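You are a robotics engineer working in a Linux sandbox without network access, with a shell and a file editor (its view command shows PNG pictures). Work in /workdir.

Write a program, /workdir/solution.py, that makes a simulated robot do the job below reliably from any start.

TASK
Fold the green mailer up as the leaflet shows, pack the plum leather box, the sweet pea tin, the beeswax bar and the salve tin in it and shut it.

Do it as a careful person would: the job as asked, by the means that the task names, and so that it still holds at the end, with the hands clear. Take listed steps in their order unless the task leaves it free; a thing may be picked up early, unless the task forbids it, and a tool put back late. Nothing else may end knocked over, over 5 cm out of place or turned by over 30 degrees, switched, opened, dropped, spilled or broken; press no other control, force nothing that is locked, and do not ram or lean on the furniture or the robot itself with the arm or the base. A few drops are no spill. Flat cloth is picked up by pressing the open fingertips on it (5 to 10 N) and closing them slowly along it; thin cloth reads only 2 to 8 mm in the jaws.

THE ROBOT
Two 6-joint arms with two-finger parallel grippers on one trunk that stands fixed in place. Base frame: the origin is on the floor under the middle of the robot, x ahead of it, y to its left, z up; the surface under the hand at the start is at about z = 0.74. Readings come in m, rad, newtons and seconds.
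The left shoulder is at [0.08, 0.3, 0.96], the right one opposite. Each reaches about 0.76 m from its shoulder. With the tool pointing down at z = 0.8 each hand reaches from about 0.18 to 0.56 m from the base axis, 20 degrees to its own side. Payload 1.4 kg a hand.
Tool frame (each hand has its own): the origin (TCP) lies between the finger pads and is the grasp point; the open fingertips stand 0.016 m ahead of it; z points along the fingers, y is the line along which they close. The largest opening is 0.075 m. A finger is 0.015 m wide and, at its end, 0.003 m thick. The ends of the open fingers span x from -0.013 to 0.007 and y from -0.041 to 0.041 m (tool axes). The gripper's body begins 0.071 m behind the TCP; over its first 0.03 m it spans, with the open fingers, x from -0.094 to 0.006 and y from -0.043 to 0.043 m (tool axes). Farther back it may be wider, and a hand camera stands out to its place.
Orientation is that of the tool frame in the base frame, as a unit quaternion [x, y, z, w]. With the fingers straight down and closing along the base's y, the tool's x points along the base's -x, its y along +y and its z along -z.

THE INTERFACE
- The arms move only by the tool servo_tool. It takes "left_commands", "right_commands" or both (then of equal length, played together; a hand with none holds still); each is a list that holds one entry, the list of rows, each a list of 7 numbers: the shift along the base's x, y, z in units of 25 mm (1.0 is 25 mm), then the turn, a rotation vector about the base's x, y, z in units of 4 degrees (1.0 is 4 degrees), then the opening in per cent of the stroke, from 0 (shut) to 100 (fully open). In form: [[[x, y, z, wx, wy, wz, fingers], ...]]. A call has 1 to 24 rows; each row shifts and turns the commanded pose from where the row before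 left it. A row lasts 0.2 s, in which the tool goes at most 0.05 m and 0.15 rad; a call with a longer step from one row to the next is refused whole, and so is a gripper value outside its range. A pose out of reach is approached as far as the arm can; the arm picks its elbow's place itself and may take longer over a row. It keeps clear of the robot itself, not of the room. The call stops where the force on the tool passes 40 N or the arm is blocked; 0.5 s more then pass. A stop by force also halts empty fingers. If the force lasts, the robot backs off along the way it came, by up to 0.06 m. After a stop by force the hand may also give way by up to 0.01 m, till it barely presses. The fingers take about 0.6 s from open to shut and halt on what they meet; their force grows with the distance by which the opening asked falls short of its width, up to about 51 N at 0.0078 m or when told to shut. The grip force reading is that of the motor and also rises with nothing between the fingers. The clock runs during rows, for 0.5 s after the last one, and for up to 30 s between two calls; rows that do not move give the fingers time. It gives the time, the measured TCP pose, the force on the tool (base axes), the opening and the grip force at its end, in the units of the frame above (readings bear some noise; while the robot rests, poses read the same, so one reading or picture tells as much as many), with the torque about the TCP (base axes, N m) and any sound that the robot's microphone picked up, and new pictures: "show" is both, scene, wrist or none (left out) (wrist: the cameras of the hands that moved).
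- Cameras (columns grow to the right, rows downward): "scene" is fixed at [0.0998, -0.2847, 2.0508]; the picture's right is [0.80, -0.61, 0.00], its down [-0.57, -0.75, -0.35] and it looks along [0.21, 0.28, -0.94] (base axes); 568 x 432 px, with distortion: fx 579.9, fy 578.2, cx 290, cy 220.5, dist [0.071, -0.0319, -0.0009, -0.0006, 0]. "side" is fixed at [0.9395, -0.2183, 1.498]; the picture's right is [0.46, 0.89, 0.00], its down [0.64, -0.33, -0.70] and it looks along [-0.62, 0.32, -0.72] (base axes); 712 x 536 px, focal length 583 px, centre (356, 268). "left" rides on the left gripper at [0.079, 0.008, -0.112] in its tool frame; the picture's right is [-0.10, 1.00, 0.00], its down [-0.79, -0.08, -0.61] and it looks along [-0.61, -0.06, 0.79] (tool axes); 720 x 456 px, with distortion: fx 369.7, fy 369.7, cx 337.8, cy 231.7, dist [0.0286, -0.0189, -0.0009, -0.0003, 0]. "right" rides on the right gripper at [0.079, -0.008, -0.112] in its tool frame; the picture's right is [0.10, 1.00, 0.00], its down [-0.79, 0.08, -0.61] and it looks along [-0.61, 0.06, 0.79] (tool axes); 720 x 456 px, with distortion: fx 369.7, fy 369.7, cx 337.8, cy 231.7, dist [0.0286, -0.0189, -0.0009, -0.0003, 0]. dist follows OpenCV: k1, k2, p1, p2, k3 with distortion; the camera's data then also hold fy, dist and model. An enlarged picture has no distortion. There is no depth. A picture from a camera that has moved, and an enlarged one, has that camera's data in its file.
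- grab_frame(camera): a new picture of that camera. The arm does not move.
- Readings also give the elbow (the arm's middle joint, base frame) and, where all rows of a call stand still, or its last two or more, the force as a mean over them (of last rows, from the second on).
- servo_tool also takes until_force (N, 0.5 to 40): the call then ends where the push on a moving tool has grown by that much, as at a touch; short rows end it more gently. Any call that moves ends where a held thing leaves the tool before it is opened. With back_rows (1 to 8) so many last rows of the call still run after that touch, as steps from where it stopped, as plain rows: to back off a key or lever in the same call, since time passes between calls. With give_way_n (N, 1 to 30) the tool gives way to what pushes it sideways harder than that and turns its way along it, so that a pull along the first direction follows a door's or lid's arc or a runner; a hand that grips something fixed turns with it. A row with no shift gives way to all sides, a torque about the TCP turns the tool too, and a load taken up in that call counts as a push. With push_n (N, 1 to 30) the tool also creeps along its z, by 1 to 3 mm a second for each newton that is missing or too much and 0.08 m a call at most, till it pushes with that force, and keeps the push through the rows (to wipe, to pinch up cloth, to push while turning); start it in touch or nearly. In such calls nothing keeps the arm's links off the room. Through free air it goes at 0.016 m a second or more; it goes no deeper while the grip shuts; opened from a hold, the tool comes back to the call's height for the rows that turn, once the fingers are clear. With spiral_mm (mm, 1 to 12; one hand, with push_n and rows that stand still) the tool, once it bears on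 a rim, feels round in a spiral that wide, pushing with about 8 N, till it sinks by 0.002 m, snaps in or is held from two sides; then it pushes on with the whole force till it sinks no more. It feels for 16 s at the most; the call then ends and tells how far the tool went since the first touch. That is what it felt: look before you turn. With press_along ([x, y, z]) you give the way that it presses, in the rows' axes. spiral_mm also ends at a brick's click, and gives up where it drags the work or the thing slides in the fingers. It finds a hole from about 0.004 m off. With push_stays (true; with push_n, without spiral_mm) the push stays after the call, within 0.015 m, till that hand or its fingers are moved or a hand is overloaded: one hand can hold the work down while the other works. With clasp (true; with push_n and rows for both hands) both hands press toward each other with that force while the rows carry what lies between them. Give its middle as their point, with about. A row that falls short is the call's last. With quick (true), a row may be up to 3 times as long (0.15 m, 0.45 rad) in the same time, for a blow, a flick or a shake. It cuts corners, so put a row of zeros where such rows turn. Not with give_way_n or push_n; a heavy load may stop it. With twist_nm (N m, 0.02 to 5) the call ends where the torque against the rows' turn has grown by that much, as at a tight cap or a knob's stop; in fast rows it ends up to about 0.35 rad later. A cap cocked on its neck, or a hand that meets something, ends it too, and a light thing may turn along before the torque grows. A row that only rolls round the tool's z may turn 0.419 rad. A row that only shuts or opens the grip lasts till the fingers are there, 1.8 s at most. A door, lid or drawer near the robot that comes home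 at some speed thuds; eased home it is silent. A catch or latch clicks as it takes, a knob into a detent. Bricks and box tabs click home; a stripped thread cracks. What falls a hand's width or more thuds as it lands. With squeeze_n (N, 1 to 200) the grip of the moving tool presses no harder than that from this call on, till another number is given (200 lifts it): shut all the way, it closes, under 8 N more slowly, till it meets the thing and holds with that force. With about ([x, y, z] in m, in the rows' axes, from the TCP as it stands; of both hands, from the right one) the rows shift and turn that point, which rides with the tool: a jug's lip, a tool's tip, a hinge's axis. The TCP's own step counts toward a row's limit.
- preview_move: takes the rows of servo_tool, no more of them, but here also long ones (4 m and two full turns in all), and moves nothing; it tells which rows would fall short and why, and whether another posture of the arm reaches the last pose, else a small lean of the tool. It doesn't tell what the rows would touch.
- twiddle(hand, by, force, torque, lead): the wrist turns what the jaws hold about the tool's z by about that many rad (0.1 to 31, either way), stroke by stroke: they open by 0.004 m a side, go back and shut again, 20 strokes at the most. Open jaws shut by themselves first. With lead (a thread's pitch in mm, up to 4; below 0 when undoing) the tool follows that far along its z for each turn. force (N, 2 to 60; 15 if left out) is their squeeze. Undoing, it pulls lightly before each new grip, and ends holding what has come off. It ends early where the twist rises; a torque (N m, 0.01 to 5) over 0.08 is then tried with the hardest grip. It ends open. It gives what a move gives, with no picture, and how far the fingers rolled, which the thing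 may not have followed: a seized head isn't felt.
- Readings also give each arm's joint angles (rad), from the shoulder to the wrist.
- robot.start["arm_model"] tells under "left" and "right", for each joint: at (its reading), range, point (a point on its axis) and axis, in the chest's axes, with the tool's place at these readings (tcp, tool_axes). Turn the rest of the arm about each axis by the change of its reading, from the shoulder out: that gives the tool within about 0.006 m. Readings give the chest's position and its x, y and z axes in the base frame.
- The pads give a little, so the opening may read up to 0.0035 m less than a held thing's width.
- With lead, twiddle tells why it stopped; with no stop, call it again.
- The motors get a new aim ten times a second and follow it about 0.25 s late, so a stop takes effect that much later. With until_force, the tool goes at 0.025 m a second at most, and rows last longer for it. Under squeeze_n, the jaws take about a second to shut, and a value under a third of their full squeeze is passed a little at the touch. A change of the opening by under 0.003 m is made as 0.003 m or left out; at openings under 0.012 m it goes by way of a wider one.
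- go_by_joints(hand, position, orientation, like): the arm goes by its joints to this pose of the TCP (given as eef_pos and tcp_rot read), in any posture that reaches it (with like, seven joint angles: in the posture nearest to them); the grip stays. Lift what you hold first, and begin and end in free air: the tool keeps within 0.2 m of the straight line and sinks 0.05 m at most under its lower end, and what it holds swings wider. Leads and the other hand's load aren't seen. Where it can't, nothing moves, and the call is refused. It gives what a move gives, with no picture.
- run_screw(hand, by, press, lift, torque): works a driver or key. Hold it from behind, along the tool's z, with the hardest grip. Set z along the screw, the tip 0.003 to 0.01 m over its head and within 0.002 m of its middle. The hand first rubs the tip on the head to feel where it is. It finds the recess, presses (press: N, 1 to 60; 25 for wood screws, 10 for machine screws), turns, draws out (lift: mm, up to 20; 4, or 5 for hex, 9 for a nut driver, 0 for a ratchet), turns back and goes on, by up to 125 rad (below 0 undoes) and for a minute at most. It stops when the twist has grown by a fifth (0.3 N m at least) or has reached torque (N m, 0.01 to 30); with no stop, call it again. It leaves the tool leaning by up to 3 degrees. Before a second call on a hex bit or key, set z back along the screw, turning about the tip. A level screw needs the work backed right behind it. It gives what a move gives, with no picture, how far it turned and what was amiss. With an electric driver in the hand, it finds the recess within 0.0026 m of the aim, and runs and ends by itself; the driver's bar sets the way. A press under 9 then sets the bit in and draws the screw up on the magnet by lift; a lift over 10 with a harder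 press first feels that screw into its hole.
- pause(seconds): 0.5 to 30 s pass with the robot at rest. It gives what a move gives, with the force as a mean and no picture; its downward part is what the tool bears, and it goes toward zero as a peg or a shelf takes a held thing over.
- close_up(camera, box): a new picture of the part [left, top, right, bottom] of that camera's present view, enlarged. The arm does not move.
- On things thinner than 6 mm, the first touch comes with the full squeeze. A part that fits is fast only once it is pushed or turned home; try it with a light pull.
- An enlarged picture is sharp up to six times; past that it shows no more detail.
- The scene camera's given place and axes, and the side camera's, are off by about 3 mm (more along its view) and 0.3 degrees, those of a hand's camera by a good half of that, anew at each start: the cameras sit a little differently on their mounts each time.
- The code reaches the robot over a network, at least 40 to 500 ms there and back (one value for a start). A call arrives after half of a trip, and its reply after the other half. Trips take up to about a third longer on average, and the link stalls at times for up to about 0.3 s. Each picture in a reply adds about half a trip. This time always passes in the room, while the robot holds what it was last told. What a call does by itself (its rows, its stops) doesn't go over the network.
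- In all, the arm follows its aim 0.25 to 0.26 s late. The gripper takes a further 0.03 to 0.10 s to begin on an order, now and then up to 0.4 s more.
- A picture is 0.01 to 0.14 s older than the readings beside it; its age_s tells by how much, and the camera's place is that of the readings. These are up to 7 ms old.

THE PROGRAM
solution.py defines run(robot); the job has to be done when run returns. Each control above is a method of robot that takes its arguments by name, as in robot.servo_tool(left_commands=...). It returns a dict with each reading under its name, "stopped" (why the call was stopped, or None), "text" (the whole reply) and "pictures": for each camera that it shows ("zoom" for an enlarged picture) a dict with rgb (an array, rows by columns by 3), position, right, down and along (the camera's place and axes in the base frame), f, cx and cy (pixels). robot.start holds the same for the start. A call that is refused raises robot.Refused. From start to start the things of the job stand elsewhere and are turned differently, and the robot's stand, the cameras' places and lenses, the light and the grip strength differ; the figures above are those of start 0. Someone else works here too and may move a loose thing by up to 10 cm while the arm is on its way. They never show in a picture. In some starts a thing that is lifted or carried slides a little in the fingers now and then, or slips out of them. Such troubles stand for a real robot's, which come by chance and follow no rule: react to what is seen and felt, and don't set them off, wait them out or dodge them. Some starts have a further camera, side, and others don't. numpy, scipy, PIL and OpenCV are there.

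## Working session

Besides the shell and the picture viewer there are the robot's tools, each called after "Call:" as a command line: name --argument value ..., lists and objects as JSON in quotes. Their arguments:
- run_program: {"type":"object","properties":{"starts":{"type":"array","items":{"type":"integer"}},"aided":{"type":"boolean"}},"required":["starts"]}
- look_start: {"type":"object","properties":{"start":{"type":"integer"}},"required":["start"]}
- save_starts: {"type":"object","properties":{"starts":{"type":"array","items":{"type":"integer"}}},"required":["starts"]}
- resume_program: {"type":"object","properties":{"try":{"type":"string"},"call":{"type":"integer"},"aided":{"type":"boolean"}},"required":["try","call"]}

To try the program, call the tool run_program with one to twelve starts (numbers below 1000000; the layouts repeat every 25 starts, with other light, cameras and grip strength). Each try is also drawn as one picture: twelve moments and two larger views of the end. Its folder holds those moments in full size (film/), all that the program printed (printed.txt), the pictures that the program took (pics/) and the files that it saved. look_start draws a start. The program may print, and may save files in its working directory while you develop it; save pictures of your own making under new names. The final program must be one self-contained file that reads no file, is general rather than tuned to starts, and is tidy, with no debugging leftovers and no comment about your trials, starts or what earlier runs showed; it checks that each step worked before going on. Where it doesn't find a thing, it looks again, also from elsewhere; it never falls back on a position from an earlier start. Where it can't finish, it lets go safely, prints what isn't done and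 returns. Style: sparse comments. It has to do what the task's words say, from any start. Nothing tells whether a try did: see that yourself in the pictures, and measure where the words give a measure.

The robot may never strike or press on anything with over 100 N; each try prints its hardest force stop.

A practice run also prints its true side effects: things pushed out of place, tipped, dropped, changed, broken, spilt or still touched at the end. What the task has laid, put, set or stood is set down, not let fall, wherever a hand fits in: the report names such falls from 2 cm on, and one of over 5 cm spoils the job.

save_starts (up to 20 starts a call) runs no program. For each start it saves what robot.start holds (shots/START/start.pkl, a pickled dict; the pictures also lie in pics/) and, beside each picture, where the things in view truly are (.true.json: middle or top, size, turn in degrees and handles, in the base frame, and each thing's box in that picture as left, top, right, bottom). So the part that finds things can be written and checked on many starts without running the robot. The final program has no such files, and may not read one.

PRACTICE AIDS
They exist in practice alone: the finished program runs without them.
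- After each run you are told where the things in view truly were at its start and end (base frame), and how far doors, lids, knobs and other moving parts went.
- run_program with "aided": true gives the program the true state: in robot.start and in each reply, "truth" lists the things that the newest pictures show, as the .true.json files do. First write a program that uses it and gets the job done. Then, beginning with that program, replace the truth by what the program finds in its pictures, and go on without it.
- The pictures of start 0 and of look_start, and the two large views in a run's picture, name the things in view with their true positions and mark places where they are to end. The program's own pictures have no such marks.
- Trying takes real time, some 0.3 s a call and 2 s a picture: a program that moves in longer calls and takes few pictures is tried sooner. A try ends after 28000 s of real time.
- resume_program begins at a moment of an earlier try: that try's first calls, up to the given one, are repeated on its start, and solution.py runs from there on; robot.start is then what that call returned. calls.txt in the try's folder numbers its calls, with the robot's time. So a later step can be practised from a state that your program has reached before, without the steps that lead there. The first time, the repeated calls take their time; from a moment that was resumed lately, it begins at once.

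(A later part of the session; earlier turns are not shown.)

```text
truly, parts that move: green mailer right wall top turns from 90 (shut) to 0 (open) degrees: 0 at the start, 0 to 0.2 on the way, 0 at the end; green mailer right outer wall turns from 90 (shut) to 0 (open) degrees: 0 at the start, 0 to 0 on the way, -0 at the end; green mailer right inner wall turns from 90 (shut) to 0 (open) degrees: 0 at the start, -0.2 to 0 on the way, -0 at the end; green mailer left outer wall turns from 90 (shut) to 0 (open) degrees: 0 at the start, 0 to 0.1 on the way, -0 at the end; green mailer left front ear turns from 90 (shut) to 0 (open) degrees: -0 at the start, -0 to 58 on the way, 23.2 at the end; green mailer right front ear turns from 90 (shut) to 0 (open) degrees: -0 at the start, -0 to 1.3 on the way, 1.2 at the end; green mailer left wall top turns from 90 (shut) to 0 (open) degrees: 0 at the start, 0 to 1.1 on the way, 0.4 at the end; green mailer front wall turns from 90 (shut) to 0 (open) degrees: 0 at the start, 0 to 48.2 on the way, 24.8 at the end
Could not stand the front wall up at this try: no hand can get at the front wall
Could not stand the front wall up at this try: no hand can get at the front wall
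Could not stand the front wall up at this try: no hand can get at the front wall
Could not stand the front wall up at this try: no hand can get at the front wall
Could not stand the front wall up at this try: no hand can get at the front wall

start 149: the program ran to its end; ended at 288 s after 203 calls; force stops 0; side effects: none; picture: runs/048_start149/film.png
truly, at the start (base frame, m): green mailer middle [0.36, 0.037, 0.741], turned -112.0 degrees; plum leather box middle [0.354, -0.353, 0.749], turned -155.0 degrees; green mailer inside top [0.363, 0.035, 0.743], turned -112.0 degrees; sweet pea tin middle [0.386, 0.342, 0.748], turned 12.0 degrees; beeswax bar middle [0.537, 0.3, 0.748], turned 77.0 degrees; salve tin middle [0.424, -0.266, 0.749], turned -22.0 degrees; green mailer right wall top middle [0.293, -0.131, 0.741], turned to 0.0 degrees (shut 90.0, open 0.0); green mailer right outer wall middle [0.307, -0.096, 0.741], turned to 0.0 degrees (shut 90.0, open 0.0); green mailer right inner wall middle [0.279, -0.165, 0.741], turned to 0.0 degrees (shut 90.0, open 0.0); green mailer left front ear middle [0.318, 0.199, 0.741], turned to -0.0 degrees (shut 90.0, open 0.0); green mailer right front ear middle [0.217, -0.052, 0.741], turned to -0.0 degrees (shut 90.0, open 0.0); green mailer front wall middle [0.267, 0.074, 0.741], turned to 0.0 degrees (shut 90.0, open 0.0); green mailer left outer wall middle [0.413, 0.169, 0.741], turned to 0.0 degrees (shut 90.0, open 0.0); green mailer left wall top middle [0.426, 0.204, 0.741], turned to 0.0 degrees (shut 90.0, open 0.0); green mailer right back ear middle [0.402, -0.126, 0.741], turned to 0.0 degrees (shut 90.0, open 0.0); green mailer left inner wall middle [0.44, 0.238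, 0.741], turned to 0.0 degrees (shut 90.0, open 0.0)
truly, at the end (base frame, m): green mailer middle [0.382, 0.033, 0.741], turned -97.0 degrees; plum leather box middle [0.354, -0.353, 0.749], turned -155.0 degrees; green mailer inside top [0.386, 0.033, 0.743], turned -97.0 degrees; sweet pea tin middle [0.386, 0.342, 0.748], turned 12.0 degrees; beeswax bar middle [0.537, 0.3, 0.748], turned 77.0 degrees; salve tin middle [0.424, -0.266, 0.749], turned -22.0 degrees; green mailer left front ear middle [0.302, 0.178, 0.757], turned to 14.7 degrees (shut 90.0, open 0.0); green mailer left inner wall middle [0.407, 0.249, 0.743], turned to 0.9 degrees (shut 90.0, open 0.0); green mailer right inner wall middle [0.357, -0.182, 0.742], turned to -0.1 degrees (shut 90.0, open 0.0); green mailer left wall top middle [0.403, 0.212, 0.742], turned to 0.9 degrees (shut 90.0, open 0.0); green mailer left outer wall middle [0.399, 0.175, 0.742], turned to 0.0 degrees (shut 90.0, open 0.0); green mailer right wall top middle [0.362, -0.145, 0.742], turned to 0.1 degrees (shut 90.0, open 0.0); green mailer left lid wing middle [0.498, 0.143, 0.871], turned to 1.3 degrees (shut 90.0, open 0.0); green mailer right lid wing middle [0.47, -0.1, 0.871], turned to 0.0 degrees (shut 90.0, open 0.0); green mailer left back ear middle [0.474, 0.159, 0.773], turned to -2.4 degrees (shut 90.0, open 0.0); green mailer right outer wall middle [0.366, -0.108, 0.742], turned to 0.0 degrees (shut 90.0, open 0.0)
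truly, parts that move: green mailer right wall top turns from 90 (shut) to 0 (open) degrees: 0 at the start, 0 to 0.2 on the way, 0.1 at the end; green mailer right outer wall turns from 90 (shut) to 0 (open) degrees: 0 at the start, 0 to 0.2 on the way, 0 at the end; green mailer right inner wall turns from 90 (shut) to 0 (open) degrees: 0 at the start, -0.2 to 0 on the way, -0.1 at the end; green mailer left front ear turns from 90 (shut) to 0 (open) degrees: -0 at the start, -0 to 42.6 on the way, 14.7 at the end; green mailer right front ear turns from 90 (shut) to 0 (open) degrees: -0 at the start, -1.2 to 13.6 on the way, 2.2 at the end; green mailer front wall turns from 90 (shut) to 0 (open) degrees: 0 at the start, 0 to 40.8 on the way, 15.1 at the end; green mailer left outer wall turns from 90 (shut) to 0 (open) degrees: 0 at the start, 0 to 0.4 on the way, 0 at the end; green mailer left wall top turns from 90 (shut) to 0 (open) degrees: 0 at the start, 0 to 1 on the way, 0.9 at the end
Could not stand the front wall up at this try: no hand can get at the front wall
Could not stand the front wall up at this try: no hand can get at the front wall
Could not start the front wall at this try: the ear did not rise
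Could not stand the front wall up at this try: no hand can get at the front wall
Could not start the front wall at this try: the ear did not rise
```

```bash
cd /workdir; ls; ls runs | tail -15; wc -l src/*
```

```text
__pycache__
blank.py
ca.py
cal1.pkl
cal1.py
cal2.py
cal3.pkl
cal3.py
cal4.py
cal5.py
cal6.py
cal7.py
calS.pkl
cf.py
cf2.py
cf3.py
cg.py
d2.py
d3.py
d4.py
d5.py
dev.py
dry.py
dry_a.txt
dry_b.txt
e1.py
e2.py
e3.py
e4.py
e5.py
ex2.py
exp.py
feas.py
feas.txt
feas_a.txt
feas_b.txt
feas_c.txt
feas_d.txt
flow.py
geo.py
grip.py
ident.py
kin.py
last.sh
lg.sh
log.txt
ls_truth.py
mk.sh
mkfinal.py
mont.py
old
p1.py
p2.py
p3.py
p4.py
pics
pk.pkl
pk.py
pk2.py
pk_a.txt
pk_b.txt
plate.py
pool.pkl
pp.py
rl.py
runs
shots
sm.py
solution.py
src
start0
sub.py
t1.py
t1b.py
t2.py
t3.py
t4.py
t5.py
t6.py
t7.py
t8.py
t9.py
util.py
vis.py
044_start7
046_start0
047_start1
048_start104
048_start106
048_start109
048_start110
048_start118
048_start121
048_start125
048_start126
048_start133
048_start145
048_start148
048_start149
   152 src/a_core.py
    90 src/b_model.py
   250 src/c_space.py
   361 src/d_view.py
   104 src/e_items.py
   206 src/e_motion.py
    82 src/f_sight.py
   633 src/g_work.py
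   172 src/h_lid.py
   165 src/i_pack.py
   412 src/k_job.py
   121 src/x_base.py
     9 src/z_run.txt
  2757 total
```

```bash
cd /workdir; cat src/k_job.py
```

```text
TRIES, SETBACKS = 5, 12
NUDGES = mm((8, 0, 0), (-8, 0, 0), (18, 0, 0), (0, 25, 0), (0, -25, 0))


class Job(Packer):
    """Chooses each step from what is seen of the mailer and the items, so that one that failed is taken again."""

    def __init__(self, robot):
        super().__init__(robot)
        self.goal, self.astray, self.checked, self.stuck = None, False, False, set()

    def find_mailer(self, views):
        belief = self.belief
        belief.set('place', (0.38, 0, 0), belief.first[belief.at['place']])
        if belief.search(views, 0.208, rad(45)) < 0.4:
            return False
        seen, found = sum(belief.fit(views).values())
        return found > max(40, 0.5 * seen)

    def lookouts(self, turn, lean, height, aside):
        """Clear poses from which the hands' cameras see the blank."""
        middle, space, aims = apply(self.belief.M, (0.03, 0, 0)), self.space(), {}
        for hand, s in SIDE.items():
            R = rot(EZ, -s * rad(turn)) @ DOWN @ rot(EY, rad(lean[0])) @ rot(EX, s * rad(lean[1]))
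            wanted = middle + 0.11 * R[:, 0] * (1, 1, 0) + (0, s * aside, height)
            offsets = np.array(list(product(steps(-0.1, 0.1, 0.025), s * steps(0, 0.12, 0.03), (0, 0.03))))
            T = pose(R, wanted + offsets)
            cost = space.cost(hand, T, SPAN, 0.012) + 1e3 * (s * (T[:, 1, 3] - middle[1] / 2) < 0.12)
            aims[hand] = Aim(T[(cost + 100 * np.linalg.norm(offsets, axis=1)).argmin()], SPAN)
            space = space.beside(hand, aims[hand].T, SPAN)
        return aims

    def survey(self):
        """Find the blank and the items, and learn the arms' offsets by looking at the blank from several sides."""
        pictures = {camera: self.call('grab_frame', camera=camera)['pictures'][camera] if self.fixed else picture
                    for camera, picture in self.robot.start['pictures'].items()}
        self.fixed = {camera: self.view(camera, picture) for camera, picture in pictures.items() if camera not in HANDS}
        views = list(self.fixed.values())
        if not self.find_mailer(views if self.tries['find the mailer'] > 1 else [self.fixed['scene']]):
            aside = self.tries['find the mailer'] % 2 * 0.1 * EY
            self.move({hand: [Aim(shifted(arm.T, 0.03 * EZ)), Aim(shifted(PARKED[hand].T, SIDE[hand] * aside))] for hand, arm in self.arms.items()})
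            return
        self.belief.fit([self.view(camera, picture) for camera, picture in pictures.items() if camera != 'scene'])
        self.home, self.edge = self.belief.M[:3, 3], self.outline()[:, 0].min() - 0.015
        for arm in self.arms.values():
            arm.aim = Aim(arm.T, STROKE)
        for lookout in ((100, (10, 10), 0.1, 0.06), (30, (0, -14), 0.13, 0.08), (85, (-12, 0), 0.08, 0.03)):
            self.arrange(self.lookouts(*lookout))
            views += self.look(HANDS)[0]
        for view in views:
            self.belief.aim(view)
        self.seek(views)

    def in_the_way(self, goal):
        room = self.crowding(np.concatenate([apply(T, ITEMS[name].rim) for name, (T, _) in self.things.items()]), goal)
        return [name for name, part in zip(self.things, np.split(room, len(self.things))) if part.min() < 0.008]

    def choose_place(self):
        """Where to fold: within easy reach, on the table, short of the leaflet and with few items in the way."""
        places = []
        for x, y, turn in product(steps(0.38, 0.42, 0.01), steps(-0.11, 0.11, 0.02), (0, -4, 4)):
            beyond = max(self.edge + 0.119 - x, x - self.home[0] - 0.088, abs(y - self.home[1]) - 0.1, 0)
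            cost = ((x - 0.39) / 0.015) ** 2 + (y / 0.06) ** 2 + (turn / 3) ** 2 + (beyond / 0.002) ** 2
            places.append((cost, pose(rot(EZ, rad(55 * y - 3 * np.sign(y) + turn)), (x, y, TABLE_Z))))
        least = min(cost for cost, _ in places)
        places = [(cost + sum(30 if name in self.stuck else 6 for name in self.in_the_way(M)), M) for cost, M in places if cost < least + 12]
        return min(places, key=itemgetter(0))[1]

    def clearing(self, goal):
        for name in self.in_the_way(goal):
            if name not in self.stuck:
                return f'move the {name} aside', lambda: self.clear(name, goal)

    def nearer(self, name):
        """The free hands, the one nearer to this item first."""
        return sorted((hand for hand in HANDS if not self.grips(hand)), key=lambda hand: -SIDE[hand] * self.things[name][0][1, 3])

    def clear(self, name, goal):
        plan = cheapest((self.plan_fetch(hand, name, goal) for hand in self.nearer(name)), 40)
        if plan:
            self.carry(plan, name)
        else:
            self.stuck.add(name)
            self.goal = self.choose_place()

    def plan_wall(self, hand, wall, angles, goal=None):
        """A hoist of a wall by this hand's ear to one of these angles; on the way, the mailer is dragged to the goal."""
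        M, now, plans = self.belief.M, self.belief.angles[wall], []
        for angle in angles:
            states = [{wall: a} for a in steps(now, angle if goal is None else 35, 12)]
            if goal is not None:
                states += [{wall: 35, 'floor': between(M, goal, share)} for share in (0.25, 0.5, 0.75)]
                states += [{wall: a, 'floor': goal} for a in [*steps(35, angle, 12)] + [angle, angle - 15, 34] * (wall == 'back')]
            plans.append(dearer(self.plan_hoist(hand, wall, states), 2 * (angles[0] - angle)))
            if plans[-1] and plans[-1].cost < 25:
                break
        return cheapest(plans)

    def turn_wall(self, wall, angles, goal=None):
        """Pry one of a wall's ears up, take it by both edges and turn the wall by it."""
        def plans():
            for hand in sorted(HANDS, key=lambda hand: -SIDE[hand] * self.belief.M[1, 3]):
                plan, ear = self.plan_wall(hand, wall, angles, goal), f'{hand} {wall} ear'
                if plan and self.belief.angles[ear] < 9:
                    plan = dearer(self.plan_pry(hand, wall), plan.cost + 15)
                yield dearer(plan, 20 * self.tries[ear] + 25 * (wall == 'front' and SIDE[hand] * self.belief.M[1, 3] < 0))

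        plan = best_plan(plans(), f'{wall} wall', 30)
        hand, ear = plan.hand, f'{plan.hand} {wall} ear'
        self.tries[ear] += 1
        if self.belief.angles[ear] < 9:
            self.pry(plan, ear)
            self.creased(ear, 40)
            self.review(ear)
            if self.belief.angles[ear] < 9:
                self.watch_for_items(apply(self.belief.poses()[ear], PANELS[ear].spots.mean(0)))
                raise Failure('the ear did not rise')
            plan = best_plan([self.plan_wall(hand, wall, angles, goal)], 'ear')
        self.hoist(plan)
        return ear, max(state[wall] for state in plan.states)

    def watch_for_items(self, point):
        """See whether an item has been put where a finger was to go."""
        views = [*map(self.grab, HANDS), *self.zooms(point, 0.14)]
        for name, (T, _) in list(self.things.items()):
            if np.linalg.norm(T[:3, 3] - point) < 0.2:
                self.spot(name, views, pose(p=(*point[:2], T[2, 3])), 0.1, SURE)

    def start_back(self):
        ear, angle = self.turn_wall('back', (69, 65, 55, 45), self.goal)
        self.let_go()
        self.belief.put(self.goal, 0.006)
        self.creased('back', angle - 10)
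        self.review('back', ear)

    def plan_back(self, hand, along, across):
        """The shut fingers reach in under a wing, which gives a little, and lead the lid over."""
        wing, angles = f'{hand} wing', [*steps(min(self.belief.angles['back'], 100) - 1, 118, 12), 124, 128, 131, 140, 150]
        spots = [mm(np.interp(a, (50, 85, 118, 124, 131), (along, 200, 180, 160, 121)), SIDE[hand] * np.interp(a, (50, 90, 131), (across, 102, 70)), 0)
                 for a in angles]
        states = [{'back': a, wing: max(self.belief.angles[wing], np.interp(a, (23, 33, 60, 90), (5, 10, 10, 0)))} for a in angles]
        return self.plan_push(hand, ('back', wing, 'lid', 'tuck'), spots, states, SIDES[OTHER[hand]][::2], 16, self.under_wing)

    def fold_back(self):
        """Fold the back wall far over, so that it springs back to upright."""
        low = self.belief.angles['back'] < 40
        plans = (dearer(self.plan_back(hand, *spot), extra + 40 * low * self.tries[hand + ' lid push'])
                 for *spot, extra in ((200, 112, 0), (185, 107, 15)) for hand in HANDS)
        plan = best_plan(plans, 'lid', 85)
        self.tries[plan.hand + ' lid push'] += 1
        self.push(plan)
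        self.review('back', 'lid', 'left back ear', 'right back ear', f'{plan.hand} wing')

    def start_front(self):
        M, self.astray = self.belief.M, False
        goal = shifted(M, (0.385 - M[0, 3]) * EX) if M[0, 3] < 0.373 else None
        ear, angle = self.turn_wall('front', (55, 48, 41), goal)
        if goal is not None:
            self.belief.put(goal, 0.006)
        self.belief.set('front', rad(angle - 4), rad(6))
        self.review('front', ear)

    def stand_front(self):
        hands = [hand for hand in HANDS if not self.grips(hand)]
        self.grip_front(best_plan((dearer(self.plan_grip(hand), self.belief.angles[f'{hand} front ear']) for hand in hands), 'front wall'))
        self.belief.loosen('place', (0.006, 0.006, 0.03))
        self.review(None, 'left front ear', 'right front ear')

    def fold_ear(self, hand, wall):
        ear = f'{hand} {wall} ear'
        states = [{ear: a} for a in steps(self.belief.angles[ear] - 1, 158, 15)]
        spots = [mm(x, SIDE[hand] * y, 0) for x, y in {'front': ((-104, 150), (-112, 155), (-95, 145)), 'back': ((93, 150), (104, 155), (88, 142))}[wall]]
        self.push(best_plan((self.plan_push(hand, (ear,), spot, states) for spot in spots), ear, 50))
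        self.review(ear, wall)

    def raise_back(self, hand):
        states = [{'back': a} for a in steps(self.belief.angles['back'] - 3, 95, 8)]
        spots = [mm(x, SIDE[hand] * y, 0) for x, y in ((200, 104), (230, 104), (175, 104), (250, 85))]
        self.push(best_plan((self.plan_push(hand, (f'{hand} wing', 'lid'), spot, states) for spot in spots), 'lid', 25))
        self.review('back', 'lid')

    def brace(self, hand):
        self.bridge(best_plan([self.plan_bridge(hand)], 'ears'))
        self.review()
        for _ in range(2):
            front, back = itemgetter('front', 'back')(self.belief.angles)
            if front > 86.3 and 86.8 < back < 90.2:
                break
            self.draw_walls(*np.clip((88 - front, 88.5 - back), -4, 6))
            self.review()

    def lift_side(self, hand):
        (outer, *others), tries = SIDES[hand], self.tries[f'lift the {hand} side']
        self.pry(best_plan([self.plan_flap(hand, *((6, 3), (6, 0), (4.5, 5))[(tries - 1) % 3])], 'side'), outer)
        self.creased(outer, 56)
        self.review(outer, *others)
        if self.belief.angles[outer] < 12:
            self.watch_for_items(apply(self.belief.M, (0, 0.27 * SIDE[hand], 0)))

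    def fold_side(self, hand):
        self.roll_side(best_plan([self.plan_side(hand)], 'side'))
        if self.holding == hand:
            self.review(None, 'front', 'back')
        else:
            self.belief.loosen('place', (0.004, 0.004, 0.02))
            self.look(folds=SIDES[hand])

    def shift_box(self, goal):
        if self.grip not in ('front', 'side'):
            self.grip_side(next(hand for hand in HANDS if SIDES[hand][0] in self.belief.locked))
        self.slide(goal)

    def nudge_box(self):
        self.astray = False
        self.shift_box(shifted(self.goal, NUDGES[(self.tries['shift the mailer'] - 1) % len(NUDGES)]))

    def centre_box(self):
        """Slide the box to the middle, as far as the items beside it allow."""
        self.goal = BOX_PLACE
        for share in (1, 0.75, 0.5, 0.25):
            goal = between(self.belief.M, BOX_PLACE, share)
            if all(abs(T[1, 3] - goal[1, 3]) > 0.21 or (goal - self.belief.M)[1, 3] * T[1, 3] < 0
                   for name, (T, _) in self.things.items() if name not in self.packed):
                shift, turn = distance(self.belief.M, goal)
                return self.shift_box(goal) if shift > 0.012 or turn > rad(4) else None

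    def packing_plans(self, names):
        """Plans that pack an item, then those that bring one nearer, then those that pack one with the farther hand."""
        for planner, extra, which in ((self.plan_pack, 0, 0), (self.plan_fetch, 25, 0), (self.plan_pack, 0, 1)):
            for name in names:
                plan = dearer(planner(self.nearer(name)[which], name), extra + 40 * bool(extra) * self.tries['fetch ' + name])
                if plan:
                    plan.item = name
                    yield plan
                    if plan.cost < 30 + extra:
                        return

    def pack(self):
        """Carry an item; where no hand can get at one, slide the box away from it."""
        self.let_go()
        names, M = [name for name in ITEMS if name not in self.packed], self.belief.M
        plan = cheapest(self.packing_plans(names), 0)
        if plan:
            self.tries['fetch ' + plan.item] += not plan.boxed
            self.checked = False
            return self.carry(plan, plan.item)
        T = inv(M) @ self.things[names[0]][0]
        if np.all(np.abs(T[:2, 3]) < (0.06, 0.1)):
            self.packed[names[0]] = T
        else:
            self.shift_box(shifted(M, -0.04 * np.sign(T[1, 3]) * EY))

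    def check_contents(self):
        self.arrange(PARKED)
        views, _ = self.look()
        unseen = [name for name in ITEMS if not self.spot(name, views, self.things[name][0], 0.03, LIKELY)]
        views = self.tiles() if unseen else ()
        for name in unseen:
            self.spot(name, views, pose(p=(0.45, 0, TABLE_Z + ITEMS[name].half[2])), (0.3, 0.53), SURE + 0.03)
        self.checked = True

    def crease_tuck(self):
        hand = HANDS[1 - self.tries['fold the tuck'] % 2]
        self.grip_side(OTHER[hand])
        self.fold_tuck(best_plan((self.plan_tuck(hand, *angles) for angles in ((110, -13), (102, -15), (96, -20))), 'tuck', 15))
        self.review('tuck', 'lid')

    def crease_wing(self, hand):
        self.grip_side(OTHER[hand])
        self.fold_wing(best_plan([self.plan_wing(hand)], 'wing'), 0.019 - 0.003 * self.tries[f'fold the {hand} wing'])
        self.review(f'{hand} wing', 'lid')

    def lower_lid(self, tucking):
        """Lead the lid down, with the tuck outside at first, since a lid that isn't creased pushes the hand off its way."""
        if self.grip != 'back':
            self.let_go()
            self.backstop(best_plan((dearer(self.plan_backstop(hand), 10 * self.tries[hand + ' backstop']) for hand in HANDS), 'back wall', 0))
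            self.tries[self.holding + ' backstop'] += 1
        self.shut(best_plan((self.plan_shut(OTHER[self.holding], slope, tucking) for slope in (15, 25, 35)), 'lid', 0), tucking)
        self.belief.set('lid', rad(88 if tucking else 52), rad(20))
        self.belief.set('tuck', rad(90 if tucking else 52), rad(15))
        self.review()
        if tucking:
            self.stand_back()

    def stand_back(self):
        self.arrange(PARKED)
        self.belief.loosen('tuck', rad(15))
        self.review('lid')

    def press_lid(self):
        plan = best_plan(map(self.plan_press, HANDS), 'lid')
        self.press(plan.hand, self.begin(plan)[0].T, HOLD)
        self.belief.loosen('lid', rad(5))
        self.stand_back()

    def folding(self):
        angles, locked = self.belief.angles, len(self.belief.locked)
        if self.grip == 'front' and angles['front'] < 75 or self.grip == 'ears' and min(angles['front'], angles['back']) < 84:
            return 'take a new hold', lambda: (self.let_go(), self.review('front', 'back'))
        if not locked and self.grip not in ('front', 'ears'):
            if angles['front'] > 30 and (self.grip or not self.astray):
                return 'stand the front wall up', self.stand_front
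            self.goal = self.choose_place() if self.goal is None else self.goal
            shift, turn = distance(self.belief.M, self.goal)
            again = shift > 0.016 or turn > rad(7) or angles['back'] < 20
            if angles['back'] < 10 or angles['back'] < 40 and again and self.tries['start the back wall'] < 2 + self.tries['fold the back wall']:
                return self.clearing(self.goal) or ('start the back wall', self.start_back)
            if angles['back'] < 80 - 8 * self.tries['fold the back wall']:
                return 'fold the back wall', self.fold_back
            return self.clearing(self.belief.M) or ('start the front wall', self.start_front)
        if self.astray and self.grip != 'ears':
            return 'shift the mailer', self.nudge_box
        if locked == 6:
            return None
        if not self.grip:
            return 'hold the box', lambda: self.grip_side(next(hand for hand in HANDS if SIDES[hand][0] in self.belief.locked))
        hand = OTHER[self.holding]
        for wall in ('front', 'back'):
            if angles[f'{hand} {wall} ear'] < 76 - 6 * self.tries[f'fold the {hand} {wall} ear']:
                return f'fold the {hand} {wall} ear', lambda: self.fold_ear(hand, wall)
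        if self.grip == 'front':
            if angles['back'] < 68:
                return 'raise the back wall', lambda: self.raise_back(hand)
            return 'brace the walls', lambda: self.brace(hand)
        if angles[f'{hand} outer'] < 12:
            return self.clearing(self.belief.M) or (f'lift the {hand} side', lambda: self.lift_side(hand))
        return f'fold the {hand} side', lambda: self.fold_side(hand)

    def packing(self):
        if not self.tries['centre the box']:
            return 'centre the box', self.centre_box
        if len(self.packed) < len(ITEMS):
            return f'pack item {len(self.packed) + 1} of {len(ITEMS)}', self.pack
        if not self.checked:
            return 'check the contents', self.check_contents
        if not self.tries['centre the packed box']:
            return 'centre the packed box', self.centre_box

    def closing(self):
        angles = self.belief.angles
        lid = angles['lid'] + angles['back'] - 90
        if lid < 35 or not self.tries['crease the lid'] + self.tries['shut the lid']:
            if angles['tuck'] < 46 - 6 * self.tries['fold the tuck']:
                return 'fold the tuck', self.crease_tuck
            for hand in sorted(HANDS, key=self.grips):
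                if angles[f'{hand} wing'] < 77:
                    return f'fold the {hand} wing', lambda: self.crease_wing(hand)
        if lid < 35:
            return 'crease the lid', lambda: self.lower_lid(False)
        if lid < 68:
            return 'shut the lid', lambda: self.lower_lid(True)
        if self.holding or any(distance(arm.aim.T, PARKED[hand].T)[0] > 0.02 for hand, arm in self.arms.items()):
            return 'take the hands away', self.stand_back
        if lid < 87 - self.tries['press the lid home']:
            return 'press the lid home', self.press_lid

    def next_step(self):
        if self.home is None:
            return 'find the mailer', self.survey
        for name in ITEMS:
            if name not in self.things:
                return f'find the {name}', self.seek
        return self.folding() or self.packing() or self.closing()

    def withdraw(self, hand):
        """Take a hand off whatever it may touch."""
        aim, other = self.arms[hand].aim, self.arms[OTHER[hand]].aim
        if aim.gap < 0.005 and self.arms[hand].gap > 0.002:
            self.move({hand: [Aim(aim.T, min(self.arms[hand].gap + 0.02, STROKE), rows=3)]}, squeeze_n=200)
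        gap, space = self.arms[hand].aim.gap, self.space().beside(OTHER[hand], other.T, other.gap, other.push)
        if aim.push.any() or space.cost(hand, aim.T[None], gap, 0.006)[0] > 30:
            self.move({hand: [Aim(aim.T), Aim(self.way_off(hand, aim.T, gap, space))]}, 0.012)

    def recover(self, failure):
        self.cargo.clear()
        stalled = isinstance(failure, NoPlan)
        if any(self.belief.doubt(fold) > rad(12) for fold in FOLDS):
            self.review()
        if self.holding and (self.grip not in ('front', 'ears', 'side') or stalled and self.grip == 'ears' or not self.arms[self.holding].aim.push.any()):
            self.let_go()
        for hand in HANDS:
            if hand != self.holding:
                self.withdraw(hand)
        self.astray |= stalled
        self.belief.loosen('place', (0.004, 0.004, 0.02))
        self.review(None, *set(FOLDS) - self.belief.locked)

    def give_up(self):
        for step in (self.let_go, *(partial(self.withdraw, hand) for hand in HANDS), partial(self.arrange, PARKED)):
            with suppress(Exception):
                step()

    def work(self):
        """Returns the step that could not be done, or None."""
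        setbacks = 0
        for what, step in iter(self.next_step, None):
            setbacks += self.tries[what] > 0
            self.tries[what] += 1
            if self.tries[what] > TRIES or setbacks > SETBACKS:
                self.give_up()
                return what
            self.announce(what)
            try:
                step()
            except Exception as failure:
                print(f'Could not {what} at this try: {failure}')
                self.trouble(failure)
                with suppress(Exception):
                    self.recover(failure)
```

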